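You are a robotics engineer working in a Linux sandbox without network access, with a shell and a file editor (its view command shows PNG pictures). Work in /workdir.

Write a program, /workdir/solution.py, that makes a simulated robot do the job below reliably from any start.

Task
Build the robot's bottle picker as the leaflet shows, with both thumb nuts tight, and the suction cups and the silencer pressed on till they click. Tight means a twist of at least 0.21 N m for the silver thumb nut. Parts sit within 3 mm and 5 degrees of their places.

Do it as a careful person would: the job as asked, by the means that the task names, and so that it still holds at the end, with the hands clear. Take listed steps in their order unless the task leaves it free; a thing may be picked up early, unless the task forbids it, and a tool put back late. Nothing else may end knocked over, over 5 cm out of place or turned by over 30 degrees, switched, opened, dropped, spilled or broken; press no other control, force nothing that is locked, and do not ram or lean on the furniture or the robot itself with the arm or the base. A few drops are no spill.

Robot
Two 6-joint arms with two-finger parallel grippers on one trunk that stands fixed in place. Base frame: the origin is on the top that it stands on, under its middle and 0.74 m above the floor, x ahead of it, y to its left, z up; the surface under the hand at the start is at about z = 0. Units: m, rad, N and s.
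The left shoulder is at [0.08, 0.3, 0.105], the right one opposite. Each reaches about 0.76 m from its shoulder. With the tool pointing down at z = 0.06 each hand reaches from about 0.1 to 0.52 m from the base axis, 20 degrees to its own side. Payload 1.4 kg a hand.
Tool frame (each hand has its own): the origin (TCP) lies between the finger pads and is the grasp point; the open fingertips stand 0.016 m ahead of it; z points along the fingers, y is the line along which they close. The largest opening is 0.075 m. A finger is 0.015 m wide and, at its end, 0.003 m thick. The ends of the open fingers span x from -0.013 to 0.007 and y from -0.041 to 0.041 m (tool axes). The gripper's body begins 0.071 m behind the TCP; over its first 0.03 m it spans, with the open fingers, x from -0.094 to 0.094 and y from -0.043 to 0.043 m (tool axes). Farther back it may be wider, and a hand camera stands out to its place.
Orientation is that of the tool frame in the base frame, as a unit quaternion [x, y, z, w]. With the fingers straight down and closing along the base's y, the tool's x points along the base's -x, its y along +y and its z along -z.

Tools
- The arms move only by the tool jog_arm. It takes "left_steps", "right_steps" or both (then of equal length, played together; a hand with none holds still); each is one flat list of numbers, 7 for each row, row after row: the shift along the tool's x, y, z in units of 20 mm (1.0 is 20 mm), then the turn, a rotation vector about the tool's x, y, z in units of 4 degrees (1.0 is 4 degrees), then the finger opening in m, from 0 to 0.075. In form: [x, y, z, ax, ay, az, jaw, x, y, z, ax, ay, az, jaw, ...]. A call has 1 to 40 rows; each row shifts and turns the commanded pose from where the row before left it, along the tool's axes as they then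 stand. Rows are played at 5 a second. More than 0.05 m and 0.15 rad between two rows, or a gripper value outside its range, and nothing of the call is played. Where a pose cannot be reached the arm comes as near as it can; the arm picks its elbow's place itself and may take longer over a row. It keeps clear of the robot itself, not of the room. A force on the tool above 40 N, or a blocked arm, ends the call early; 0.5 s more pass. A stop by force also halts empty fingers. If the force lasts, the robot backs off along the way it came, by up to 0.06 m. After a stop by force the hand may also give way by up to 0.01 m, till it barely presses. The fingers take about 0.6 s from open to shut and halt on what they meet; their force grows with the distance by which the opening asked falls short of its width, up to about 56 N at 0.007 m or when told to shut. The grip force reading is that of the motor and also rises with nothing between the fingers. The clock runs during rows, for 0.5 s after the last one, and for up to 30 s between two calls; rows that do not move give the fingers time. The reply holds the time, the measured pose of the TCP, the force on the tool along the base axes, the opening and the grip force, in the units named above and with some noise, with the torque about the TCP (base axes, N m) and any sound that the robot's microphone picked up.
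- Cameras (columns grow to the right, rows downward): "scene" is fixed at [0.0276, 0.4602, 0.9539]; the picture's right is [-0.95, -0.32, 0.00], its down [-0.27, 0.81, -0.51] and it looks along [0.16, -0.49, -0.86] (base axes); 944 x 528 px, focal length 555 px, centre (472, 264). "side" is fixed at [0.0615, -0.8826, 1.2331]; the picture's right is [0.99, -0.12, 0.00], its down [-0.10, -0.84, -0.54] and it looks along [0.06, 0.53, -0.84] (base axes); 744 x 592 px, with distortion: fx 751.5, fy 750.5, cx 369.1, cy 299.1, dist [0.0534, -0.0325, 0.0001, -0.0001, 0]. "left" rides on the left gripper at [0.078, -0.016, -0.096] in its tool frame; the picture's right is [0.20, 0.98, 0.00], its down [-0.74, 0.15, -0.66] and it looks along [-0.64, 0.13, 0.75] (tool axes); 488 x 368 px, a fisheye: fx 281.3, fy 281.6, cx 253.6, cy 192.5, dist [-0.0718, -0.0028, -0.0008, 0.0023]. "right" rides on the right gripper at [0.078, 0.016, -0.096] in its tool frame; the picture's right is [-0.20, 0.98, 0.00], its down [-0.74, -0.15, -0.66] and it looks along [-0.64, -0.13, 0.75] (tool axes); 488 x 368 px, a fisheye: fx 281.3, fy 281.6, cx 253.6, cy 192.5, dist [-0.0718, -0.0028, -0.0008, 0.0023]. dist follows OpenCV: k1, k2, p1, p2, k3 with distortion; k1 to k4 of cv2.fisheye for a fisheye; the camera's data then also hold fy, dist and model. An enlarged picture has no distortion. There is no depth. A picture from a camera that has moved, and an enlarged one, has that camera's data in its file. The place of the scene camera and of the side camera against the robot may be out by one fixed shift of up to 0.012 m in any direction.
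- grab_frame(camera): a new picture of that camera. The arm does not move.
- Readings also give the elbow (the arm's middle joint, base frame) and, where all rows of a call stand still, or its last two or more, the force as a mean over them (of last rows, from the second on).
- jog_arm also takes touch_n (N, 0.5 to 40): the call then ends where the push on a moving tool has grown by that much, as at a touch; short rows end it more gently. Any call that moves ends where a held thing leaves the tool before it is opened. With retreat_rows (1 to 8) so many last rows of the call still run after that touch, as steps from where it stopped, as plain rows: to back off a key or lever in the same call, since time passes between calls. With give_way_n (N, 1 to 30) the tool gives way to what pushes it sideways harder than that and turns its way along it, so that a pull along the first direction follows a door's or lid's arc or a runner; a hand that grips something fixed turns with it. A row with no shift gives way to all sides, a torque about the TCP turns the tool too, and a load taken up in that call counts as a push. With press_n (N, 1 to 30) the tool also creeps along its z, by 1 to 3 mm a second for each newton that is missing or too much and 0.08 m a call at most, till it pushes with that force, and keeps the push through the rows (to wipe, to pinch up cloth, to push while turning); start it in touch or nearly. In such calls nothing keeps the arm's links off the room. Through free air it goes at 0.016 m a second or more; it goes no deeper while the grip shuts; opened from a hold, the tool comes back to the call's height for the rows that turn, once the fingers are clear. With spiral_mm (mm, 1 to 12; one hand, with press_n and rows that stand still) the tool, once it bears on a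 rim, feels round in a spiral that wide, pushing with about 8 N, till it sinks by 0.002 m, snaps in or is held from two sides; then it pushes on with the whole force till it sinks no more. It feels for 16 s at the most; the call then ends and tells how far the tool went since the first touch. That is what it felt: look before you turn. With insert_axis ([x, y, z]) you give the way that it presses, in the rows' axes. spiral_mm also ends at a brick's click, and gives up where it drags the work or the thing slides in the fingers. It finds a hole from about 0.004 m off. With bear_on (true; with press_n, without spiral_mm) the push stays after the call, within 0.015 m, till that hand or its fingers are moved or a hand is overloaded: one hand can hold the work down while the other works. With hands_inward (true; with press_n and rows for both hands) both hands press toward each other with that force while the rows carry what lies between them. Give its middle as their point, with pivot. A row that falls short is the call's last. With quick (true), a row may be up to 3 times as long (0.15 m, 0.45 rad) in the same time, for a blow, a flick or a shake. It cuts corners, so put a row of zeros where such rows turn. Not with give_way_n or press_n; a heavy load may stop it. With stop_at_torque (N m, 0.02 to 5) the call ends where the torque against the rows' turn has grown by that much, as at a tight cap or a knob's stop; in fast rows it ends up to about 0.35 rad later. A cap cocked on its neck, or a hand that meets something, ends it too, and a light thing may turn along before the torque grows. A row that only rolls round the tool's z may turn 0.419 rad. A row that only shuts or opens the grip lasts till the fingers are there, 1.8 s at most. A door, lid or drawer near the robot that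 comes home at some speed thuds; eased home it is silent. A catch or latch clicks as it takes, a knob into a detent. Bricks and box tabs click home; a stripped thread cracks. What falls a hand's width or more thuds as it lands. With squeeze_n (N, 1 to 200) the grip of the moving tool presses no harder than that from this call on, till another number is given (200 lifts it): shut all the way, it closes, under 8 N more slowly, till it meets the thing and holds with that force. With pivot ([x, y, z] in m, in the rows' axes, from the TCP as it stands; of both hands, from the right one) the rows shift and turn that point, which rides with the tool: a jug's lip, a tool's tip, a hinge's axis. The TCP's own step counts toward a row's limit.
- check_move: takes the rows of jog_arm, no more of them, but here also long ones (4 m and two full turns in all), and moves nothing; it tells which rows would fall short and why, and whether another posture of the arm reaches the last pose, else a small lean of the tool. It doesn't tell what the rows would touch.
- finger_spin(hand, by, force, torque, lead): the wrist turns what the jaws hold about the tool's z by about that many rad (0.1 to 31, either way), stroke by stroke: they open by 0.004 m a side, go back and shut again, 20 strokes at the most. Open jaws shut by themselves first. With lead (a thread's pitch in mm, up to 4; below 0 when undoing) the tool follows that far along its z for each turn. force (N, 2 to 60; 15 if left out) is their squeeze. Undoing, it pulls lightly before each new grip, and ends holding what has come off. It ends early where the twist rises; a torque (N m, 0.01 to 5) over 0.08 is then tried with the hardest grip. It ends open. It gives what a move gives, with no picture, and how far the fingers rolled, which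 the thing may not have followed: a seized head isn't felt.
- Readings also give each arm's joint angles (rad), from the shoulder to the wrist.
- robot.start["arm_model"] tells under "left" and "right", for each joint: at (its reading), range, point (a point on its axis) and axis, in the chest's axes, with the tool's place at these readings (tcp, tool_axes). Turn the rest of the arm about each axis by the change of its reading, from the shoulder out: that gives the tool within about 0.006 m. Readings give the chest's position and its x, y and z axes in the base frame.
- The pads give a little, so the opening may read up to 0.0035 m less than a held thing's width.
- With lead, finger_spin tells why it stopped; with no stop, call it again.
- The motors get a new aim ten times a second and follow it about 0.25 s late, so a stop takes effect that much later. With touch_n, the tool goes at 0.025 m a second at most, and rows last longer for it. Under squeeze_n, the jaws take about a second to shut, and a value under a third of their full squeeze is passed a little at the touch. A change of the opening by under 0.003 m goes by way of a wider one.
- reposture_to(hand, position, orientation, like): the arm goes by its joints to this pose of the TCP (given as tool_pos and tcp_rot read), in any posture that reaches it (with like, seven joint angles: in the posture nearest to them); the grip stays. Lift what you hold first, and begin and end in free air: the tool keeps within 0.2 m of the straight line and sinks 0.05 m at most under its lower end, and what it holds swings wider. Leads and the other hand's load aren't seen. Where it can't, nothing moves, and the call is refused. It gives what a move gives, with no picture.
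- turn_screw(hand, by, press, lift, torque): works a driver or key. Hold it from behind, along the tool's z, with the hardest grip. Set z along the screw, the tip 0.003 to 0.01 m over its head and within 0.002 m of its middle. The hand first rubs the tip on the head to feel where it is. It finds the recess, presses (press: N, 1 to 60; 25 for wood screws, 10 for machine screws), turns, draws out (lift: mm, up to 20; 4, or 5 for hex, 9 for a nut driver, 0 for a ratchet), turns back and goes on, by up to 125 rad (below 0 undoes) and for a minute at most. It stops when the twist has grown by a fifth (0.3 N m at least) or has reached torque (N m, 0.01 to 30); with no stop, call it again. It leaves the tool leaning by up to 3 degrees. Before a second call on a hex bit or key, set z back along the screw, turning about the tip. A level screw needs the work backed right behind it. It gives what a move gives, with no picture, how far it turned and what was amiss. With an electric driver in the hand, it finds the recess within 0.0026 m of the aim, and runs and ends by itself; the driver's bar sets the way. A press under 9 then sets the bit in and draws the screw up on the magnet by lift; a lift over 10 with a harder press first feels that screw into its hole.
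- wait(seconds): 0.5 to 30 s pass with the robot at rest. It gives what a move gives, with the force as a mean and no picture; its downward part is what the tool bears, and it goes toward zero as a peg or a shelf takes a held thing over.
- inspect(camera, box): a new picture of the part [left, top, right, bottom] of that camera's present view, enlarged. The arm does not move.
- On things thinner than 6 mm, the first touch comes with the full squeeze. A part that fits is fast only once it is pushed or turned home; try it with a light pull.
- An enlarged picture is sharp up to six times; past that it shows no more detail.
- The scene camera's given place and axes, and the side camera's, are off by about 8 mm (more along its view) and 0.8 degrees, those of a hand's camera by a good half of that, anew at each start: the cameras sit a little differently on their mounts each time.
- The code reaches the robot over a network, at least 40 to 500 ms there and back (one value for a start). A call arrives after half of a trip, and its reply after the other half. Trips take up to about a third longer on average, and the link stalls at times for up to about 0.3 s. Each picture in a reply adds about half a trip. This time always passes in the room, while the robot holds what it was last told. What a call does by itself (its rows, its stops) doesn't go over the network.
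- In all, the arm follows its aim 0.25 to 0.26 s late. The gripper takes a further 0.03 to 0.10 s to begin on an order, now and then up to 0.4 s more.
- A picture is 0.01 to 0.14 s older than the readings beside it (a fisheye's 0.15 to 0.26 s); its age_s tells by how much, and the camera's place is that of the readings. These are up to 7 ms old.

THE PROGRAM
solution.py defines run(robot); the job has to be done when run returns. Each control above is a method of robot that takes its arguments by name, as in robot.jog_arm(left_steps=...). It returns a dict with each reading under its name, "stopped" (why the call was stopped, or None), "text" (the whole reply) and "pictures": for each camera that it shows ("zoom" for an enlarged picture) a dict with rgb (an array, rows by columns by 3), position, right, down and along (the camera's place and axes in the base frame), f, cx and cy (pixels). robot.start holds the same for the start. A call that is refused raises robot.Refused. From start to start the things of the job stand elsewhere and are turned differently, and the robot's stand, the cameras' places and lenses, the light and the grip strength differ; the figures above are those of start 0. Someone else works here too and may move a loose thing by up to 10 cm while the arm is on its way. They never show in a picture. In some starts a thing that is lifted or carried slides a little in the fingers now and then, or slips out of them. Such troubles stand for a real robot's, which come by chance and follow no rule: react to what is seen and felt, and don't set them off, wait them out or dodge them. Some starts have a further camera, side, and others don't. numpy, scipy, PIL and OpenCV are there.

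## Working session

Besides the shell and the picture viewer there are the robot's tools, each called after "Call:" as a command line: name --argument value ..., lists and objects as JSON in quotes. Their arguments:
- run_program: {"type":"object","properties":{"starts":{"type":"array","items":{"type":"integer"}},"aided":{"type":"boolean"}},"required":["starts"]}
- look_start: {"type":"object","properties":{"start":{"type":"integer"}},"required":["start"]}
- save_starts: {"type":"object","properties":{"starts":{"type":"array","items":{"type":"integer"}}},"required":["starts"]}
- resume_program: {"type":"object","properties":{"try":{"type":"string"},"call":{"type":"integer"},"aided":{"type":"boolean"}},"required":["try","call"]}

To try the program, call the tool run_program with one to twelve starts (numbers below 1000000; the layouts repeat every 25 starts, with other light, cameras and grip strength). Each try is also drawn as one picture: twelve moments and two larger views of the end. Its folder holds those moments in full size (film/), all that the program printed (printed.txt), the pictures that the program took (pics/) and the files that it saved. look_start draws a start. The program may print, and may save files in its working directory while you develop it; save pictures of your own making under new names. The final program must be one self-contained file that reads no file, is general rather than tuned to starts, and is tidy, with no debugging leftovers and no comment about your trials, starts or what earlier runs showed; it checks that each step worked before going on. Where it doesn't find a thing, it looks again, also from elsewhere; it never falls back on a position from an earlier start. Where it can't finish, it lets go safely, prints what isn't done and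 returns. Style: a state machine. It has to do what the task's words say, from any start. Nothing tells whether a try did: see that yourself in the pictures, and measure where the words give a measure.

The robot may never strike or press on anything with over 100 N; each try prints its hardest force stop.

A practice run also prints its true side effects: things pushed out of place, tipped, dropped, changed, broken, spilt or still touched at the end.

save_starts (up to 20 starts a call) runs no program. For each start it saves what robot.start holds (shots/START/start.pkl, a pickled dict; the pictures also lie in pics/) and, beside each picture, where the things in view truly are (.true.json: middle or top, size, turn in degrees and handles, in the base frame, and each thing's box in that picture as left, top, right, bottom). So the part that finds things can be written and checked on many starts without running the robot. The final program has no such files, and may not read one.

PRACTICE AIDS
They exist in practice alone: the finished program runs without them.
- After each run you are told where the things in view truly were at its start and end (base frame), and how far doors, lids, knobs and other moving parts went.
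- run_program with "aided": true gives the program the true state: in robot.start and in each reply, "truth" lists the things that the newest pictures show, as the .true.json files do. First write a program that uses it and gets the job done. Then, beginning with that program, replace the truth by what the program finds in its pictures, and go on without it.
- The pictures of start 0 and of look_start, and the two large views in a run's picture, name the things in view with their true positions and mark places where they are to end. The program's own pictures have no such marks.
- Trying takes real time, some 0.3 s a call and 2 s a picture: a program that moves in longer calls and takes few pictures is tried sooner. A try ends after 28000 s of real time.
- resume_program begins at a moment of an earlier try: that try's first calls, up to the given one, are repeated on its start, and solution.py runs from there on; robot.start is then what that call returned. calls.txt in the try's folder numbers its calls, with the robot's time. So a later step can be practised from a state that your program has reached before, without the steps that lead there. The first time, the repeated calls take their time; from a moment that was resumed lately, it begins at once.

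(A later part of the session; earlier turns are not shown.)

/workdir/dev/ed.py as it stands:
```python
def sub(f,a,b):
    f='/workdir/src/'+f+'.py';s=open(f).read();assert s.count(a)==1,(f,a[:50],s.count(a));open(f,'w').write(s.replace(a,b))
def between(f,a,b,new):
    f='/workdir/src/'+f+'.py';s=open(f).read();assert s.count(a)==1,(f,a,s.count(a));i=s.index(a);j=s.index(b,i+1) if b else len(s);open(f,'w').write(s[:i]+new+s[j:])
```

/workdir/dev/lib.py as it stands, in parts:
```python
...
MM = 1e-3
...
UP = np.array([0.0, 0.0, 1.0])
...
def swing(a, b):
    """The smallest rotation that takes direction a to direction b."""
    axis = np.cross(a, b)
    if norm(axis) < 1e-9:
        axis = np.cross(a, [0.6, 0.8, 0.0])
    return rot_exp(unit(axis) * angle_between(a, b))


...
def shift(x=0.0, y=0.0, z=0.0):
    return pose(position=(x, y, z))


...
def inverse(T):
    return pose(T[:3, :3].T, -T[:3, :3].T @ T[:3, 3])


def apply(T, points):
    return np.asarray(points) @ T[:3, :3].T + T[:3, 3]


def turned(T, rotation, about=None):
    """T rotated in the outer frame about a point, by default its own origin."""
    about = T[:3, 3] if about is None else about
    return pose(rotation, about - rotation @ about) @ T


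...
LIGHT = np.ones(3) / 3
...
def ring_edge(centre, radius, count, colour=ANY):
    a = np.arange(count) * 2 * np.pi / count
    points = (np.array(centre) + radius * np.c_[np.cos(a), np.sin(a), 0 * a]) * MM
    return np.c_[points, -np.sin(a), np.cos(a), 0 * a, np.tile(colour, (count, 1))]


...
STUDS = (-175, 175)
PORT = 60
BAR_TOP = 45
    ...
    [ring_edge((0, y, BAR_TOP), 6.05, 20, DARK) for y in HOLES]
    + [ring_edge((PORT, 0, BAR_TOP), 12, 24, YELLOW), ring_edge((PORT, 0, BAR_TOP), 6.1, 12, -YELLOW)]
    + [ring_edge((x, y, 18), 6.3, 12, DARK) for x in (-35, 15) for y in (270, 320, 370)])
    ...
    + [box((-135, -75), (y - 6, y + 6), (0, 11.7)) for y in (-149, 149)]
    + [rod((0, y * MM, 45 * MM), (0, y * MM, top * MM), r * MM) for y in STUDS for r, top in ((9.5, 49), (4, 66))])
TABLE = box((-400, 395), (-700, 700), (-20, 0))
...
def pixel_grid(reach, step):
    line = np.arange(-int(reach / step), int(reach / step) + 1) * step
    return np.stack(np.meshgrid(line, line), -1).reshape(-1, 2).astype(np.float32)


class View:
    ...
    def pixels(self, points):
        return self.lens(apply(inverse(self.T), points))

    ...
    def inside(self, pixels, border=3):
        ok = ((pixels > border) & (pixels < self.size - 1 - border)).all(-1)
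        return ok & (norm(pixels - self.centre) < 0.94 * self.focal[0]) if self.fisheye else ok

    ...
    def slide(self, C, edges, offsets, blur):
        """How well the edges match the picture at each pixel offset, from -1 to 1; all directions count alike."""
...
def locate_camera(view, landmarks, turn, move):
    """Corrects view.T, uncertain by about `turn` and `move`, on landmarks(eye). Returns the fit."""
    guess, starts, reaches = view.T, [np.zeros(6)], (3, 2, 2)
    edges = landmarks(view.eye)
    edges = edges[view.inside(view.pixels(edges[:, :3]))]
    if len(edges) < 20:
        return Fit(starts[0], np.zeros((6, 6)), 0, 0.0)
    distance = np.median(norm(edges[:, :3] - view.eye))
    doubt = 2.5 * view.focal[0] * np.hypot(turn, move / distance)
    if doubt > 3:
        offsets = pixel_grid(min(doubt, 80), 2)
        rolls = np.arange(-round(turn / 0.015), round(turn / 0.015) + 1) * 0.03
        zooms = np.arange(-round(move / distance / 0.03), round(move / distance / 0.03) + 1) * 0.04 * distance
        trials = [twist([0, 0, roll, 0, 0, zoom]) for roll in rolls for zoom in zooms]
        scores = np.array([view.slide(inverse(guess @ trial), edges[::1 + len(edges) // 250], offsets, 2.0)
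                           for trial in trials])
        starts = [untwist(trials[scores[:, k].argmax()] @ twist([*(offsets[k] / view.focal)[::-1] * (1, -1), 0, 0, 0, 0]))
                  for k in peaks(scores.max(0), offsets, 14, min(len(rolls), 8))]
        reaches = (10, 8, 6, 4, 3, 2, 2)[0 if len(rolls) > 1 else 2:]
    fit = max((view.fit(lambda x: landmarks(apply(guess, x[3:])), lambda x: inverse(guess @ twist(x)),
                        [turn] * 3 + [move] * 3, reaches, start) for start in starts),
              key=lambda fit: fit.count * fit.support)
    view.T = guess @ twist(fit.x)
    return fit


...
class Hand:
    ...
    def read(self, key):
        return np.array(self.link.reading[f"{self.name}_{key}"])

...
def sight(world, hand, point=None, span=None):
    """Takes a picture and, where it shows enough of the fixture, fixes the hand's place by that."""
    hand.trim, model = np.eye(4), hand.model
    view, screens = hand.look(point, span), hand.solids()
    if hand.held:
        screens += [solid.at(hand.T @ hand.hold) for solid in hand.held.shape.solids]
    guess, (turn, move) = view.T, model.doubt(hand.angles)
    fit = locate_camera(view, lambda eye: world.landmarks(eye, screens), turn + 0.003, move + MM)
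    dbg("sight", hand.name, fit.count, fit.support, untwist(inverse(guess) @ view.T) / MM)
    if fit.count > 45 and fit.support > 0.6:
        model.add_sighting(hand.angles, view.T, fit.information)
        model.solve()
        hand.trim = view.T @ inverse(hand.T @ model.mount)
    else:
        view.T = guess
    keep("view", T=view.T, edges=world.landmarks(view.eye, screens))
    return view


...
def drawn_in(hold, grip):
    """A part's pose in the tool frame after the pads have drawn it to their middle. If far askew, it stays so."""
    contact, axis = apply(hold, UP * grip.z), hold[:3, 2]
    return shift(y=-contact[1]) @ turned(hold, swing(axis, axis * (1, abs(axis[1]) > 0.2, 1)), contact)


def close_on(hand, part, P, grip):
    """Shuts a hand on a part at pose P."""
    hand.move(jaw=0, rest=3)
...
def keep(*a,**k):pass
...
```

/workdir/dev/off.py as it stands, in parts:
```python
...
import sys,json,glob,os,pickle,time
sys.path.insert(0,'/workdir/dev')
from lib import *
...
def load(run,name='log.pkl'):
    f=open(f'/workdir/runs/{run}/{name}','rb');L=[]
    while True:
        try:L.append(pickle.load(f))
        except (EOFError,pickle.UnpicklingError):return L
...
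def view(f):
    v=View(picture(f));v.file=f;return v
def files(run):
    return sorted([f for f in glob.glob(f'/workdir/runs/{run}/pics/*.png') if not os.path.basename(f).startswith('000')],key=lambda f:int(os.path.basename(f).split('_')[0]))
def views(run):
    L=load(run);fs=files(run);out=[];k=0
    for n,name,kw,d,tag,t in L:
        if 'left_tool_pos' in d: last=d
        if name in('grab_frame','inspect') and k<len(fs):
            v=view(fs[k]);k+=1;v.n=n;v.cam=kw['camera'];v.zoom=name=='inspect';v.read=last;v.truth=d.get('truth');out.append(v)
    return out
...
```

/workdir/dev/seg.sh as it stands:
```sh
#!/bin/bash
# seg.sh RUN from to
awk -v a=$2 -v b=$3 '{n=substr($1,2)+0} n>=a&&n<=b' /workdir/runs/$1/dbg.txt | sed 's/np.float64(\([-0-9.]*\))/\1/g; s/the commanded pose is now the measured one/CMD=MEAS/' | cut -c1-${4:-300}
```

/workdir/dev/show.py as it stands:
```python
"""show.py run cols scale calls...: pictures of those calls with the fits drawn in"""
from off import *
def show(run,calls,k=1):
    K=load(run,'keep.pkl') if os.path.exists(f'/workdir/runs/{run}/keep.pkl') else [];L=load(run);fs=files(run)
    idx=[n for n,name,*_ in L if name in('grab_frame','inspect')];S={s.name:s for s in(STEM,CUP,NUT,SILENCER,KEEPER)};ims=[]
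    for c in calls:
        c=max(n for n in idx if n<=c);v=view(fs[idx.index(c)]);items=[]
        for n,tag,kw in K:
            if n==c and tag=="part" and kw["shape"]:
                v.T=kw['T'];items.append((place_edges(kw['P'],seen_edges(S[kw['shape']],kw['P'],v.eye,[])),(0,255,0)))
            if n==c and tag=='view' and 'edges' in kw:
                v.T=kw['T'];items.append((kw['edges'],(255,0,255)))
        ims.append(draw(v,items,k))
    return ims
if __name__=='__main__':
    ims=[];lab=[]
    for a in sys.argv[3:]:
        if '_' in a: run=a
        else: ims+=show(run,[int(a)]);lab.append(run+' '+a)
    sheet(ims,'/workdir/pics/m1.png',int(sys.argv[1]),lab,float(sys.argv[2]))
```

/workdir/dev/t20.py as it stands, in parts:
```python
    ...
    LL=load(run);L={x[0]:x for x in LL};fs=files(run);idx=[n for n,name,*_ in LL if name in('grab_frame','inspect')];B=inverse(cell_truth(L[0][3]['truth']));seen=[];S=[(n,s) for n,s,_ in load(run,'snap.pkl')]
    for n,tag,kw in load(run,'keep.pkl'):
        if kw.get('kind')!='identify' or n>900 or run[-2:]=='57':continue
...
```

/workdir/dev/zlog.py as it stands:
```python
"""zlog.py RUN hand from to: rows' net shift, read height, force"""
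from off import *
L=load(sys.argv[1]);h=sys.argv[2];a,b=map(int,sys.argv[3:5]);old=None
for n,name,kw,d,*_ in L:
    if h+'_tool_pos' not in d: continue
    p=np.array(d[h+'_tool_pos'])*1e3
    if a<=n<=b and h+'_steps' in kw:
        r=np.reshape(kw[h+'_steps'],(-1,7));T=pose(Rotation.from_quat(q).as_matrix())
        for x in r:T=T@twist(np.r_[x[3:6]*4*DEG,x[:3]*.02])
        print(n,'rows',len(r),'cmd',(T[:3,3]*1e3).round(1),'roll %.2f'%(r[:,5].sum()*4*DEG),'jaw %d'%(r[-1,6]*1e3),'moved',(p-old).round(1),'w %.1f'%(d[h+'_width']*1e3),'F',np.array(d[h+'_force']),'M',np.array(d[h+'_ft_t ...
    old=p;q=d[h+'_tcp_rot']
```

```bash
cd /workdir; dev/seg.sh 022_start19 101 138 130 | grep -v ">>"; cd dev; python3 zlog.py 022_start19 right 108 134 | cut -c1-200; python3 show.py 2 0.8 022_start19 109 130
```

```text
[101] sight left 189 0.71 [-0.55 -2.23 -1.45  0.76 -1.22 -0.01]
[101] check cup stem at y = 75 mm 0.83 [ 1.12  8.65 -0.    0.35 -0.14  0.39]
[101] STATE choose left 202.5
[101] grasp right 0.75 [-251.99   82.69   28.82] [ 1.3  -0.01  0.6  -0.61  0.06 -1.03]
[101] STATE fetch left 202.5
[104] track cup stem 0.82 [ 0.15 -0.38  0.  ] [-0.68 -0.22 -0.33]
[104] identify [-251.99   82.69   28.82] ('cup stem', 0.82, array([-252.67,   82.46,   28.52]), 0)
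[106] feel [-0.26  0.57  0.15] [-0.2  0.4  1.2]
[107] shut 12.7 [0.9 1.4 2. ]
[107] STATE choose right 223.2
[107] STATE align right 223.2
[109] sight right 37 0.73 [ 2.59 -1.   -4.43  1.81  2.33  4.51]
[109] hold cup stem [0.8  0.77] 0.8 [-0.77 -1.44 -0.11  0.44  0.15 -0.47]
[110] settle [-0.64  0.55  1.06] 1.02
[111] settle [-0.49 -0.44 -0.52] 0.73
[112] settle [ 0.83 -0.33  0.67] 1.0
[113] settle [ 0.93 -0.33  0.28] 1.03
[113] STATE seat right 232.2
[114] feel [ 0.53  0.35 16.08] [-0.8 -0.2  0.2]
[115] feel [ 0.03  0.05 15.88] [-1.3  0.3 -0.5]
[117] settle [0.56 0.06 0.18] 0.57
[118] feel [ 0.47 -0.03 15.88] [-1.5  0.7 -0.2]
[119] feel [ 0.26 -0.23 15.98] [-1.7 -0.2  0. ]
[121] settle [-0.75 -0.13 -0.12] 0.77
[122] settle [-0.55 -0.33 -0.02] 0.64
[123] settle [ 0.45 -0.03 -0.31] 0.48
[124] feel [ 0.27 -0.02 15.89] [-0.9 -0.3 -0.5]
[125] feel [ 0.18 -0.12 16.19] [-1.4 -0.2 -0.3]
[125] TROUBLE the cup stem at y = -125 mm does not go down
[125] STATE recover right 245.5
[128] STATE choose right 248.2
[128] STATE align right 248.2
[130] sight right 85 0.78 [ 0.98  2.31 -6.04  1.47  1.6   5.3 ]
[130] hold cup stem [0.78 0.75] 0.78 [ 1.31 -1.11  0.26 -0.67  0.01 -0.02]
[131] settle [-1.36  0.03 -1.58] 1.74
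[132] settle [ 1.44 -0.53  0.  ] 1.58
[133] settle [ 0.46 -0.74 -0.3 ] 0.96
[134] settle [-0.09 -0.45  0.88] 0.71
[134] STATE seat right 255.7
[135] feel [-0.03  0.17 -0.4 ] [ 0.4 -0.2  1.3]
[137] STATE check right 261.0
[138] sight right 71 0.75 [ 1.29  1.67 -7.26  1.24 -1.21  4.24]
[138] check cup stem at y = -75 mm 0.93 [ -2.99 -12.7   -0.     0.38  -0.24  -0.34]
[138] STATE choose right 261.0
[138] grasp right 0.96 [102.38  50.9   30.12] [ 0.55  0.77 -0.48 -0.3   0.05  0.77]
[138] STATE fetch right 261.0
108 rows 17 cmd [ 261.6 -212.7   50.6] roll 0.27 jaw 0 moved [ 260.4 -212.    47.2] w 12.7 F [-0.2  0.7  0.7] M [-0.02  0.02  0.  ]  
110 rows 3 cmd [ 3.4 -0.1 -6.3] roll -0.00 jaw 0 moved [ 2.8  0.5 -5.2] w 12.7 F [-0.8 -1.4  0.7] M [-0.01  0.04 -0.03]  
111 rows 3 cmd [ 0.6 -0.6 -1.1] roll 0.00 jaw 0 moved [ 0.2 -1.  -1.6] w 12.7 F [-0.3  0.3 -0.2] M [0.01 0.02 0.  ]  
112 rows 3 cmd [0.4 0.4 0.5] roll -0.00 jaw 0 moved [1.3 0.1 1.2] w 12.7 F [-1.6 -0.3 -0.1] M [-0.01  0.01  0.03]  
113 rows 3 cmd [-0.9  0.3 -0.7] roll 0.00 jaw 0 moved [ 0.1  0.  -0.4] w 12.7 F [-1.1  0.9 -0.4] M [ 0.   -0.05 -0.01]  
114 rows 7 cmd [  0.3   0.1 -20.2] roll 0.00 jaw 0 moved [-0.5  0.7 -1.2] w 12.7 F [-0.8 -0.2  0.2] M [-0.01 -0.01 -0.03] STOP 
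115 rows 6 cmd [  0.2   0.1 -19.4] roll 0.00 jaw 0 moved [-0.5 -0.3 -0.2] w 12.7 F [-1.3  0.3 -0.5] M [ 0.    0.01 -0.03] STOP 
116 rows 3 cmd [-0.1 -0.   0.1] roll 0.00 jaw 0 moved [0.6 0.1 0.4] w 12.7 F [-0.8  0.2 -0.6] M [ 0.01  0.01 -0.01]  
117 rows 3 cmd [-0.7 -0.2 -0.3] roll 0.00 jaw 0 moved [ 0.  -0.1 -0.1] w 12.7 F [-0.4  0.5 -0.2] M [-0.02  0.03 -0.04]  
118 rows 6 cmd [  0.2   0.1 -19.2] roll 0.00 jaw 0 moved [-0.2 -0.1 -0.3] w 12.7 F [-1.5  0.7 -0.2] M [ 0.04  0.01 -0.01] STOP 
119 rows 6 cmd [  0.2   0.1 -19.2] roll 0.00 jaw 0 moved [-0.2 -0.2  0.1] w 12.7 F [-1.7 -0.2  0. ] M [0.03 0.01 0.02] STOP 
120 rows 3 cmd [-0.1 -0.   0. ] roll 0.00 jaw 0 moved [-0.3 -0.1 -0.2] w 12.7 F [2.  0.6 3.6] M [-0.02 -0.01 -0.03]  
121 rows 3 cmd [1.4 0.3 0.2] roll 0.00 jaw 0 moved [0.8 0.2 0.1] w 12.7 F [-0.6 -0.4 -0.8] M [ 0.   -0.06  0.  ]  
122 rows 3 cmd [0.6 0.1 0.1] roll 0.00 jaw 0 moved [ 0.2 -0.2  0.1] w 12.7 F [ 0.   0.7 -1. ] M [0.01 0.01 0.06]  
123 rows 3 cmd [0.4 0.3 0. ] roll 0.00 jaw 0 moved [ 1.   0.3 -0.3] w 12.7 F [-0.8 -0.4  0.6] M [ 0.03 -0.02  0.02]  
124 rows 6 cmd [  0.2   0.1 -19.2] roll 0.00 jaw 0 moved [-0.3  0.   0.2] w 12.7 F [-0.9 -0.3 -0.5] M [0.02 0.   0.01] STOP 
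125 rows 6 cmd [  0.2   0.1 -19.2] roll 0.00 jaw 0 moved [-0.1 -0.1  0.3] w 12.7 F [-1.4 -0.2 -0.3] M [-0.04  0.01  0.05] STOP 
128 rows 3 cmd [0. 0. 0.] roll 0.00 jaw 0 moved [0.1 0.  0. ] w 12.7 F [-0.6 -0.9  0.1] M [-0.02 -0.03  0.01]  
129 rows 8 cmd [-2.9 51.3 10.1] roll -0.27 jaw 0 moved [-4.5 52.8 10.9] w 12.7 F [-0.9 -0.7 -0.1] M [-0.02  0.   -0.02]  
131 rows 4 cmd [-3.1 -3.4 -6.9] roll -0.00 jaw 0 moved [-4.4 -3.3 -8.5] w 12.7 F [1.6 0.5 0.2] M [ 0.01  0.03 -0.05]  
132 rows 3 cmd [ 1.3 -0.1  1.6] roll -0.00 jaw 0 moved [ 2.9 -0.6  1.6] w 12.7 F [-0.1  0.2  0.4] M [-0.02  0.03 -0.01]  
133 rows 3 cmd [-1.6  0.5  0. ] roll 0.00 jaw 0 moved [-1.  -0.2 -0.3] w 12.7 F [ 1.   0.3 -0.1] M [ 0.01 -0.01 -0.01]  
134 rows 3 cmd [-0.6  0.7  0.3] roll 0.00 jaw 0 moved [-0.5  0.3  1.2] w 12.7 F [ 1.5  0.6 -0.2] M [ 0.03 -0.02 -0.02]  
```

View /workdir/pics/m1.png

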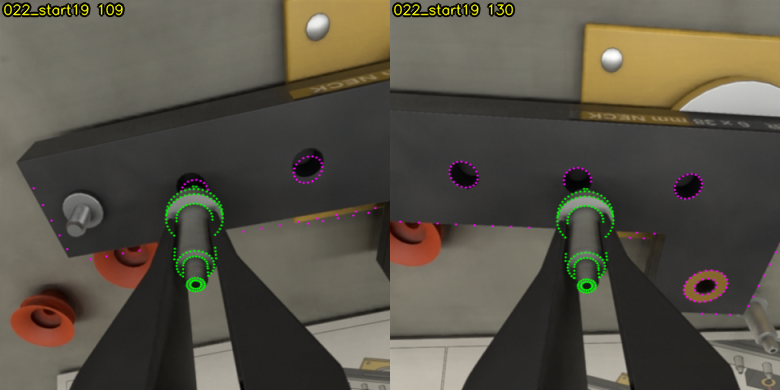

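```bash
cd /workdir; for r in runs/022_start* runs/020_start*; do awk -v r=$(basename $r) '/ STATE /{st=$3} / sight /{ n[st]++; if (!($4>45 && $5>0.6) && (st=="align"||st=="check")) print r, st, $0}' $r/dbg.txt; done | cut -c1-130; for r in runs/022_start*; do awk '/ STATE /{st=$3} / sight /{ if (st=="align") print $4}' $r/dbg.txt; done | sort -n | awk '{a[NR]=$1} END{for(i=1;i<=20;i++) printf "%s ", a[i]; print "n="NR}'; sed -n 215,359p src/c_vision.py
```

```text
022_start12 check [79] sight left 34 0.76 [-2.08 -1.6   0.2  -0.19 -0.5   0.81]
022_start12 align [261] sight left 26 0.81 [ 0.85  1.39 -0.42 -0.69  0.78 -0.35]
022_start13 check [86] sight left 31 0.74 [-0.12  1.34 -2.22  0.54 -0.05  0.58]
022_start13 check [273] sight left 32 0.78 [-0.99  2.9  -2.61 -0.48 -0.65 -1.27]
022_start13 align [294] sight left 35 0.9 [-1.14  0.2   2.3  -0.5  -0.01 -0.13]
022_start14 align [90] sight left 44 0.77 [ 1.42  1.87 -1.51 -1.2   0.05  0.06]
022_start14 check [97] sight left 35 0.8 [ 1.04 -0.58 -1.16 -0.38  0.15  0.87]
022_start14 align [199] sight right 61 0.6 [ -0.91   4.55 -14.72  -2.5   -2.28  -1.3 ]
022_start15 align [72] sight right 45 0.79 [ 0.6  -2.85  2.71 -0.52 -0.27 -0.59]
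022_start15 check [78] sight right 34 0.76 [ 0.12 -0.48 -0.34  0.12 -0.39 -0.36]
022_start15 check [97] sight left 39 0.66 [ 1.07  0.17 -6.78 -1.04  0.71  0.54]
022_start16 align [320] sight right 26 0.84 [-0.2   0.65 -0.12 -0.4  -1.19 -0.9 ]
022_start17 check [82] sight left 37 0.76 [-0.11 -0.5   1.42 -0.73 -0.75  0.85]
022_start17 align [247] sight left 35 0.83 [ 0.46 -2.72  5.37  0.68 -0.15 -0.58]
022_start18 check [86] sight left 31 0.72 [-0.08  0.32 -1.59  0.1  -0.37  1.19]
022_start18 align [262] sight left 25 0.93 [ 0.21  0.62 -0.41 -0.23  0.37  0.12]
022_start19 align [109] sight right 37 0.73 [ 2.59 -1.   -4.43  1.81  2.33  4.51]
022_start20 align [80] sight left 43 0.64 [-3.59  2.85 -1.76 -0.82 -0.84  0.23]
022_start20 check [86] sight left 28 0.68 [-1.36 -2.26  0.19 -0.55 -0.59  1.02]
022_start20 check [361] sight left 36 0.71 [ 0.29  0.39  0.77  0.16  0.09 -0.08]
022_start20 align [368] sight left 27 0.84 [-1.25  1.43  0.44 -0.58  0.19  0.21]
022_start21 align [75] sight right 39 0.68 [-0.67 -2.66  1.49  0.32 -0.47  0.3 ]
022_start21 check [81] sight right 29 0.69 [-0.37  0.85  0.24 -0.11 -0.62  0.65]
022_start22 align [77] sight left 44 0.69 [-1.63  3.86 -1.1  -0.77 -0.21  0.52]
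022_start22 check [82] sight left 29 0.69 [-0.56 -0.99 -0.39 -0.13 -0.31  1.51]
022_start22 align [148] sight left 40 0.7 [-0.35 -1.29  2.78 -0.07 -0.36 -0.29]
022_start22 check [153] sight left 29 0.69 [-1.63  1.19  2.31 -0.01 -0.38  0.61]
022_start22 align [319] sight left 32 0.86 [-0.68 -0.44  1.56 -0.07 -0.56 -0.52]
022_start23 align [74] sight left 42 0.75 [-1.32  1.12 -1.09 -0.62 -0.37  0.33]
022_start23 check [82] sight left 31 0.69 [-0.83  0.96 -0.01 -0.44 -0.31  0.37]
022_start23 align [175] sight right 36 0.64 [1.17 1.64 5.73 0.2  0.55 1.28]
022_start23 check [183] sight right 30 0.65 [-4.   -0.66  3.26  0.98 -1.18  0.29]
022_start23 align [302] sight right 29 0.78 [ 2.31 -1.24 -0.25  0.52 -0.77 -0.57]
020_start50 check [83] sight left 40 0.66 [ 1.47  0.3   0.59 -0.74 -0.54  0.96]
020_start51 check [83] sight left 37 0.63 [ 2.07 -0.51 -2.84 -0.07  0.16 -0.24]
020_start51 align [296] sight right 44 0.76 [-0.81 -4.04  3.16 -0.73 -0.31  0.08]
020_start51 check [310] sight right 33 0.75 [-0.39  0.46 -0.62  0.09 -0.54  0.54]
020_start53 check [110] sight right 31 0.7 [ 1.53 -0.57 -0.8   0.71 -0.1   0.1 ]
020_start54 align [73] sight right 41 0.72 [-0.24 -4.35  2.54  0.11  0.02  0.45]
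020_start54 check [81] sight right 31 0.74 [-0.09  1.07  0.01  0.29 -0.28  1.23]
020_start55 align [75] sight right 33 0.61 [-0.44 -1.74  0.39  0.3   0.03  0.43]
020_start55 check [82] sight right 28 0.68 [-1.19  1.99 -1.72 -0.19 -0.27  1.11]
020_start55 check [124] sight right 43 0.64 [-3.64 -1.25 -3.07  0.39 -0.55  1.21]
020_start55 check [126] sight right 39 0.62 [ 1.16  0.98 -0.48 -1.35 -0.13 -0.58]
020_start55 check [200] sight left 35 0.7 [ 2.07 -1.55 -3.18  0.2   0.02  0.9 ]
020_start57 check [87] sight left 33 0.77 [-1.68 -1.12 -0.4   0.03 -1.05  0.6 ]
020_start57 check [89] sight left 35 0.67 [ 0.58 -1.79 -0.03  0.14 -0.61  0.57]
020_start57 check [91] sight left 34 0.63 [ 2.6   2.11  0.02 -0.06 -0.68  0.29]
020_start58 check [79] sight left 30 0.71 [-1.09 -0.08 -0.83  0.23 -0.5   0.9 ]
020_start58 check [81] sight left 31 0.62 [-0.34 -0.88  0.88 -0.19 -1.    0.51]
020_start58 check [83] sight left 37 0.73 [-1.45  1.91 -1.89 -0.07 -0.48  0.72]
020_start58 check [748] sight left 19 0.53 [-2.53 -2.9   2.75  0.37 -0.6  -0.28]
020_start58 check [976] sight left 31 0.58 [-2.74 -1.78  2.78  0.09 -0.24 -0.46]
020_start58 check [1418] sight left 42 0.64 [-2.73 -1.38  3.4   0.29 -0.05 -0.29]
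020_start60 align [103] sight right 41 0.71 [-0.39 -3.37  1.46 -0.69 -0.25  0.1 ]
020_start60 check [109] sight right 32 0.74 [-0.44 -0.42 -0.1  -0.3  -0.48  0.53]
020_start61 check [80] sight left 43 0.73 [-1.58  0.62  1.99 -0.64 -0.03  0.54]
25 26 26 27 29 32 35 35 36 37 39 40 42 43 44 44 45 47 50 50 n=207


def find_large(view, shape, near, reach):
    """Looks for the leaflet or the keeper plate round a pose. Returns its pose and the fit."""
    x, y, z = near[:3, 3]
    places = level_grid((x - reach, x + reach), (y - reach, y + reach), 0.005, z)
    return max((locate_part(view, shape, T, (0.003, 0.01, 0.03, 0.02, 0.02, 0.002), [], 0.01)
                for T in scan(view, shape.edges, places, rot_log(near)[2] + np.arange(-24, 25, 3) * DEG)),
               key=lambda result: result[1].count)


def locate_part(view, shape, guess, sigma, solids, search=0.0, axes=np.eye(3)):
    """Fits a part's pose. sigma is its uncertainty as a twist about its middle, along the given axes.

    With a search it is first slid over the picture by up to that many metres. Returns the pose and the fit.
    """
    middle = pose(axes, apply(guess, UP * shape.height / 2))
    camera, scale, body = inverse(view.T), view.scale(middle[:3, 3]), inverse(middle) @ guess

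    def pose_at(x):
        return middle @ twist(x) @ body

    def edges_at(x):
        return seen_edges(shape, pose_at(x), view.eye, solids)

    start = np.zeros(6)
    if search:
        loose = np.array(sigma[3:])
        for reach, step, blur in ((search * scale, max(2, search * scale / 30), 2.0), (5, 1, 1.2)):
            offsets = pixel_grid(reach, step)
            offset = offsets[view.slide(camera @ pose_at(start), edges_at(start), offsets, blur).argmax()]
            goal = view.pixels(apply(middle, start[3:])) + offset
            for _ in range(3):
                here = view.pixels(apply(middle, start[3:]))
                slopes = (view.pixels(apply(middle, start[3:] + MM * np.eye(3))) - here).T / MM
                start[3:] += loose * (np.linalg.pinv(slopes * loose) @ (goal - here))
    fit = view.fit(edges_at, lambda x: camera @ pose_at(x), sigma,
                   [max(2, k * scale * MM) for k in (1.2, 0.8, 0.5, 0.3, 0.3)], start)
    return pose_at(fit.x), fit


def match(view, shape, T, solids, visible=0.3):
    """How well a part at a pose explains the picture: near 1 if it is there, near 0 on the bare table.

    At least the share `visible` of its edges has to be in sight.
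    """
    edges = seen_edges(shape, T, view.eye, solids)
    if len(edges) < visible * len(seen_edges(shape, T, view.eye, [])):
        return 0.0
    red, green, _ = sample(view.image, view.pixels(apply(T, 0.8 * edges[:, :3] + 0.1 * UP * shape.height))).T
    if (np.mean(red > 1.6 * green) > 0.35) != (shape is CUP):
        return 0.0
    blur = round(float(np.clip(view.scale(T[:3, 3]) * 0.35 * MM, 0.7, 1.6)), 1)
    return float(view.slide(inverse(view.T) @ T, edges, pixel_grid(0, 1), blur)[0])


def spot(view, solids, decks, marks, least):
    """Points over the decks where something stands out that is no solid and no landmark, the plainest first."""
    columns, rows = (np.arange(1.5, size, 4) for size in view.size)
    pixels = np.stack(np.meshgrid(columns, rows), -1).reshape(-1, 2)
    strong, spots = (norm(view.field(1.0)) > 0.85).astype(np.uint8), []
    for pixel in view.pixels(marks[:, :3]):
        cv2.circle(strong, pixel.round().astype(int).tolist(), 3, 0, -1)
    for deck in decks:
        ground, places = view.on_plane(pixels, deck.high[2] + MM), deck.top(0.008) + SPOT_HEIGHT * UP
        places = places[view.inside(view.pixels(places), 8) & (norm(places - view.eye) < SIGHT_RANGE)]
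        if not len(places):
            continue
        bare = view.inside(pixels) & (deck.distance(ground - 3 * MM * UP) < 0)
        bare[bare] = ~hidden(ground[bare], view.eye, solids)
        bare = cv2.resize(bare.reshape(len(rows), -1).astype(np.uint8), view.rgb.shape[1::-1])
        edge = cv2.erode(bare, np.ones((11, 11), np.uint8)) * strong
        sums = cv2.integral(np.dstack([edge, view.field(1.0) * edge[..., None]])).astype(np.float32)
        centres, half = view.pixels(places) + 0.5, 0.018 * view.focal[0] / norm(places - view.eye)[:, None]
        around = sum(a * b * sample(sums, centres + half * (a, b)) for a in (-1, 1) for b in (-1, 1))
        around /= (2 * half) ** 1.5
        curved = around[:, 0] - norm(around[:, 1:])
        spots += [(curved[k], np.average(places, 0, around[:, 0] ** 2 * (norm(places - places[k]) < 0.03)))
                  for k in peaks(curved, places, 0.04, 20) if curved[k] > least]
    return [point for _, point in sorted(spots, key=lambda spot: -spot[0])]


def identify(view, point, solids, floor, reach, fallen=()):
    """Which small part most likely stands or lies near a point, on or about a floor, and how.

    Shapes that have fallen may also lean on something, at any tilt.
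    """
    pixel, camera, scale = view.pixels(point), inverse(view.T), view.scale(point)
    blur = max(1, round(scale * 0.7 * MM))
    offsets, best = pixel_grid(reach * scale, 1.2 * blur), Find(0.0, 0.0, None, None)

    def guesses(shape, tilts, count):
        trials, foot = [], shift(z=-shape.height / 2)
        for tilt in tilts:
            yaws = np.arange(0, 360 if 0 < tilt < 3 else 1, 6 if shape.height > 0.04 else 15) * DEG
            for rotation in (rot_z(yaw) @ rot_y(tilt) for yaw in yaws):
                height = floor + shape.resting(rotation)
                T = pose(rotation, view.on_plane(pixel, height)) @ foot
                scores = view.slide(camera @ T, seen_edges(shape, T, view.eye, [])[::2], offsets, blur)
                trials += [(scores[k], pose(rotation, view.on_plane(pixel + offsets[k], height)) @ foot)
                           for k in peaks(scores, offsets, 4 * blur, 1 if len(yaws) > 1 else 3)]
        return [T for _, T in sorted(trials, key=lambda trial: -trial[0])[:count]]

    def better(shape, guess, handicap, least=0.0):
        T = refine(view, shape, guess, solids)
        score, middle = match(view, shape, T, solids, 0.55), apply(T, UP * shape.height / 2)
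        evidence = (score - handicap - 0.25) * len(seen_edges(shape, T, view.eye, solids)) ** 0.5
        possible = middle[2] > shape.resting(T) - 5 * MM and all(solid.distance(middle) > 0 for solid in solids)
        propped = not least or score > least and abs(clearance(apply(T, shape.points), solids)) < 5 * MM
        return Find(evidence, score, shape, T) if possible and propped and evidence > best.evidence else best

    standing = [(shape, [0]) for shape in SMALL_PARTS] + [(NUT, [np.pi])]
    for shape, tilts in standing:
        for T in guesses(shape, tilts, 3):
            best = better(shape, T, 0.0)
    for shape in SMALL_PARTS if best.match < 0.65 else []:
        for T in guesses(shape, shape.tilts, 5):
            best = better(shape, T, 0.05)
    unexplained = not best.shape or best.match < best.shape.least_match
    for shape in fallen if unexplained and clearance(point[None], solids) < 0.03 else []:
        for T in guesses(shape, np.arange(20, 161, 20) * DEG, 12):
            best = better(shape, T, 0.07, max(0.65, shape.least_match + 0.06))
    if best.shape and (floor > 4 * MM or clearance(apply(best.T, best.shape.points), solids) < 4 * MM):
        T, ray = best.T, view.eye - apply(best.T, UP * best.shape.height / 2)
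        for rise in (-0.013, -0.006, 0.006, 0.012, 0.018):
            best = better(best.shape, shift(*ray * rise / ray[2]) @ T, 0.04 if T[2, 2] > UPRIGHT else 0.09)
    dbg("identify", point / MM, best.shape and (best.shape.name, round(best.match, 2), apply(best.T, UP * best.shape.height / 2) / MM, int(angle_between(best.T[:3, 2], UP) / DEG)))
    keep("part", T=view.T, P=best.T, shape=best.shape and best.shape.name, score=best.match, kind="identify", point=point, floor=floor, reach=reach)
    return best


def refine(view, shape, T, solids):
    """The pose of a part at rest, from a close guess."""
    if T[2, 2] > UPRIGHT:
        return locate_part(view, shape, T, (0.02, 0.02, 1e-4, 0.02, 0.02, 0.002), solids)[0]
    middle, trials = apply(T, UP * shape.height / 2), []
    offsets = pixel_grid(0.003 * view.scale(middle), 1)
    for P in (turned(T, rot_z(yaw * DEG), middle) for yaw in range(-6, 7, 2)):
        scores = view.slide(inverse(view.T) @ P, seen_edges(shape, P, view.eye, solids), offsets, 1.2)
        moved = view.on_plane(view.pixels(middle) + offsets[scores.argmax()], middle[2]) - middle
        trials.append((scores.max(), shift(*moved) @ P))
    T = max(trials, key=lambda trial: trial[0])[1]
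    for _ in range(2):
        T = locate_part(view, shape, T, (0.12, 0.12, 0.12, 0.02, 0.02, 0.003), solids)[0]
    return T
```

```bash
cd /workdir; cp -r src /tmp/src_022; cat > /tmp/w.py <<'E'
import sys; sys.path.insert(0,'/workdir/dev')
from off import *
res=[]
for s in (12,13,15,17,18,20,21):
    run=f'022_start{s}';K=load(run,'keep.pkl');L=load(run);fs=files(run);idx=[n for n,name,*_ in L if name in('grab_frame','inspect')]
    names={n:name for n,name,*_ in L}
    kn=min([n for n,tag,kw in K if tag=='part' and kw['shape']=='keeper plate'])
    for n,tag,kw in K:
        if tag=='view' and n<kn and names.get(n)=='inspect' and 'edges' in kw:
            v=view(fs[idx.index(n)]);v.T=kw['T']
            if v.inside(v.pixels(kw['edges'][:,:3])).sum()<130: continue
            for y in STUDS:
                if v.inside(v.pixels(np.array([0,y*MM,.049])),50):
                    sc={(r,z):v.slide(inverse(v.T),ring_edge((0,y,z),r,30),pixel_grid(0,1),1.0)[0] for r in np.arange(8,10.6,.25) for z in np.arange(45,51,.5)}
                    b=max(sc,key=sc.get);res.append((*b,sc[b]));print(s,n,y,b,round(sc[b],2))
E
python3 /tmp/w.py | sed 's/np.float64//g'
```

```text
12 147 -175 ((9.0), (48.0)) 0.76
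12 155 -175 ((9.0), (48.5)) 0.77
13 181 -175 ((10.5), (45.5)) 0.04
13 188 -175 ((10.25), (45.5)) 0.35
17 157 -175 ((8.75), (50.0)) 0.76
17 159 -175 ((8.75), (50.5)) 0.83
17 161 -175 ((8.75), (50.0)) 0.84
17 163 -175 ((8.5), (49.5)) 0.85
17 165 -175 ((8.75), (50.5)) 0.84
17 167 -175 ((8.75), (49.5)) 0.85
17 208 -175 ((8.75), (49.5)) 0.81
17 249 -175 ((8.75), (49.5)) 0.84
17 303 -175 ((9.0), (48.5)) 0.71
17 311 -175 ((9.0), (48.5)) 0.71
18 151 -175 ((9.0), (49.0)) 0.68
18 159 -175 ((9.0), (48.5)) 0.68
20 156 -175 ((9.25), (49.0)) 0.69
20 167 -175 ((9.25), (48.5)) 0.68
20 207 -175 ((9.25), (49.0)) 0.71
20 266 -175 ((10.5), (45.0)) 0.02
20 274 -175 ((9.25), (48.0)) 0.25
21 133 175 ((9.0), (49.5)) 0.75
21 141 175 ((9.0), (49.0)) 0.74
```

```bash
cd /workdir; cat > /tmp/e.py <<'E'
exec(open('/workdir/dev/ed.py').read())
sub('b_shapes','''    + [ring_edge((PORT, 0, BAR_TOP), 12''','''    + [ring_edge((0, y, 49), 9, 20, LIGHT) for y in STUDS]
    + [ring_edge((PORT, 0, BAR_TOP), 12''')
sub('b_shapes','((9.5, 49), (4, 66))','((9.5, 48.7), (4, 66))')
sub('e_world','''    """Takes a picture and, where it shows enough of the fixture, fixes the hand's place by that."""''',
'''    """Takes a picture and fixes the hand's place by the fixture in it, or else by that in the whole view."""''')
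sub('e_world','''    else:
        view.T = guess
    keep("view"''','''    else:
        view.T = guess if point is None else sight(world, hand).T
    keep("view"''')
sub('e_world','''    """A part's pose in the tool frame after the pads have drawn it to their middle. If far askew, it stays so."""
    contact, axis = apply(hold, UP * grip.z), hold[:3, 2]
    return shift(y=-contact[1]) @ turned(hold, swing(axis, axis * (1, abs(axis[1]) > 0.2, 1)), contact)''',
'''    """A part's pose in the tool frame after the pads have drawn it to their middle.

    They set a slender part square; one that they meet far askew on a wide rim stays so.
    """
    contact, axis = apply(hold, UP * grip.z), hold[:3, 2]
    stays_askew = abs(axis[1]) > (0.7 if grip.width < 0.02 else 0.2)
    return shift(y=-contact[1]) @ turned(hold, swing(axis, axis * (1, stays_askew, 1)), contact)''')
E
python3 /tmp/e.py; for s in 18 12 23; do echo "=== $s"; grep -v ">>" runs/022_start$s/dbg.txt | grep -B13 -A8 "TROUBLE" | cut -c1-140 | head -75; done
```

```text
=== 18
[386] settle [ 0.53 -0.75 -0.19] 0.95
[387] settle [ 0.03 -0.35 -0.4 ] 0.45
[388] feel [-1.22 -0.34  9.3 ] [-0.2  0.2  0.1]
[389] feel [-1.44 -0.05  9.31] [-1.3 -0.4 -0.8]
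[391] settle [-0.29  0.92  0.21] 1.07
[392] settle [-0.58 -0.51  0.1 ] 0.84
[393] settle [-0.48 -0.31  0.1 ] 0.64
[394] feel [-1.15  0.4   9.21] [-0.6  0.9  0.2]
[395] feel [-1.16  0.7   9.11] [-0.6 -0.6  0.7]
[397] settle [ 0.72 -0.39 -0.39] 0.9
[398] settle [0.11 0.2  0.3 ] 0.38
[399] feel [-2.13  0.71  9.09] [ 0.   0.1 -1.1]
[400] feel [-2.24  0.71  9.  ] [-0.6  0.5 -0.3]
[400] TROUBLE the suction cup at y = 75 mm does not go down
[400] STATE recover left 820.7
[403] STATE choose left 823.4
[403] STATE align left 823.4
[405] sight left 233 0.77 [ 4.87  0.26  1.81 -0.44  1.15  0.63]
[405] hold suction cup [0.82 0.8 ] 0.82 [-8.41  3.38 -1.47 -4.64  0.12  0.44]
[406] settle [-0.79  0.04 -1.78] 1.27
[407] settle [ 0.41 -0.55 -1.05] 1.0
[408] settle [ 0.1  -0.56  0.2 ] 0.64
--
[456] feel [ 0.22 -0.11  0.05] [-1.2  0.2 -4.5]
[458] STATE check left 910.2
[459] sight left 205 0.9 [ 1.45  1.8   4.47 -0.87  1.13 -0.41]
[459] check suction cup at y = -125 mm 0.91 [ 1.66  0.34  0.    0.39 -0.69 -0.3 ]
[459] STATE choose left 910.2
[459] grasp left 2.28 [-242.84 -228.69   12.98] [-1.29  0.46  0.17 -0.37 -0.13  0.46]
[459] STATE fetch left 910.2
[461] track suction cup 0.91 [-0.09 -0.27  0.  ] [ 0.93 -0.13  0.41]
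[461] identify [-242.84 -228.69   12.98] ('suction cup', 0.91, array([-241.9 , -228.83,   13.39]), 0)
[463] feel [0.34 0.31 0.42] [0.  0.2 0.8]
[464] shut 39.4 [0.4 0.8 1.1]
[464] STATE choose left 919.9
[464] STATE align left 919.9
[465] TROUBLE the suction cup slipped out of the left hand
[465] STATE recover left 923.5
[470] STATE choose left 929.6
[470] STATE search left 929.6
[472] sight left 479 0.82 [-4.43  1.92 -1.69  0.07 -0.04  1.02]
[474] sight left 0 0.0 [0. 0. 0. 0. 0. 0.]
[475] identify [ -80.89 -375.98   14.  ] ('suction cup', 0.78, array([ -82.89, -382.73,   14.9 ]), 63)
[475] parts [(' cup', [-82, -382, 14])]
[475] STATE choose left 940.8
=== 12
[212] stroke [ 0.05 -0.16 18.88] [ 2.5  1.1 -0.4] [-0.14  0.32  0.06]
[216] stroke [ 0.16  0.06 17.63] [ 0.8 -0.3  3.1] [-0.2  -0.01  0.01]
[233] tighten 0.39 [np.float64(0.01), np.float64(0.13), np.float64(0.32), np.float64(0.21), np.float64(0.25), np.float64(0.27), np.float64(0
[236] STATE check left 475.5
[237] sight left 79 0.67 [-0.88 -1.2   1.4  -0.18  0.45  0.24]
[237] check thumb nut at y = 175 mm 0.66 [-5.64 -2.58  0.   -0.14  0.19  1.37]
[237] STATE choose left 475.5
[238] grasp left 1.96 [-160.23   27.63    8.47] [ 0.17 -0.59  1.08 -0.53  0.01  1.15]
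[238] STATE fetch left 475.5
[240] track thumb nut 0.75 [0.16 0.6  0.  ] [-0.57 -0.26 -0.28]
[240] identify [-160.23   27.63    8.47] ('thumb nut', 0.75, array([-160.8 ,   27.37,    8.18]), 0)
[244] feel [ 2.23 -0.86 17.59] [0.1 0.1 0.5]
[246] feel [ 2.12 -0.84 17.59] [ 0.4 -0.3  0.6]
[246] TROUBLE the fingers met something on their way down to the thumb nut
[246] STATE recover left 487.0
[248] STATE choose left 487.9
[253] grasp left 2.79 [-160.8    27.37    8.18] [ 0.06 -0.5   1.04 -0.58  0.01  0.73]
[253] STATE fetch left 487.9
[256] track thumb nut 0.79 [ 0.38 -0.09 -0.01] [ 0.45 -0.    0.1 ]
[256] identify [-160.8    27.37    8.18] ('thumb nut', 0.79, array([-160.35,   27.35,    8.3 ]), 0)
[258] feel [-0.97 -0.13  1.15] [-0.1  0.2  0.2]
[259] shut 26.6 [-0.6  1.5  5.7]
=== 23
[130] STATE seat left 234.7
[131] feel [0.94 1.28 0.09] [-1.5 -0.1  0.3]
[133] STATE check left 239.9
[134] sight left 224 0.89 [-0.36  3.89  2.22 -0.61  0.09  0.22]
[134] check cup stem at y = -25 mm 0.9 [-5.01 -0.5   0.   -0.07 -0.04  0.43]
[134] STATE choose left 239.9
[134] grasp left 10.13 [ -3.97 206.66  20.88] [ 0.12 -0.01  0.65 -0.79  0.43  1.23]
[134] STATE fetch left 239.9
[136] track cup stem 0.41 [ 1.28 -0.1   0.86] [2.61 8.27 1.29]
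[136] identify [ -3.97 206.66  20.88] None
[138] feel [-1.76  1.4  -0.67] [-0.1  0.4 -0.3]
[139] settle [ 0.42  0.24 -0.76] 0.62
[140] shut 0.2 [-0.1  0.9 -0.5]
[141] TROUBLE the left hand did not get the cup stem
[141] STATE recover left 262.7
[143] STATE choose left 264.2
[143] grasp left 10.51 [ -1.36 214.92  22.17] [ 0.09 -0.15  0.85 -1.11  0.5   0.8 ]
[143] STATE fetch left 264.2
[146] track cup stem 0.32 [-1.04 -0.11 -2.68] [-1.46 -1.55 -1.04]
[146] identify [ -1.36 214.92  22.17] ('thumb nut', 0.28, array([  6.78, 234.1 ,  16.96]), 0)
[148] feel [ 0.88  1.38 10.33] [-0.8 -0.2 -0.1]
[149] feel [1.7  1.58 9.09] [1.7 1.7 0.5]
[149] TROUBLE the fingers met something on their way down to the cup stem
[149] STATE recover left 278.8
[151] STATE choose left 280.3
[151] grasp left 3.28 [-173.67  395.59    8.83] [ 1.3   0.1   0.57 -0.71  0.02  0.99]
[151] STATE fetch left 280.3
[154] track cup stem 0.63 [-0.09 -0.08  0.01] [1.85 0.55 1.35]
[154] identify [-173.67  395.59    8.83] ('cup stem', 0.63, array([-171.81,  396.14,   10.2 ]), 98)
[156] feel [-0.15 -1.47  0.22] [ 0.6 -0.7  0.3]
[157] settle [-0.18 -0.05 -0.35] 0.25
```

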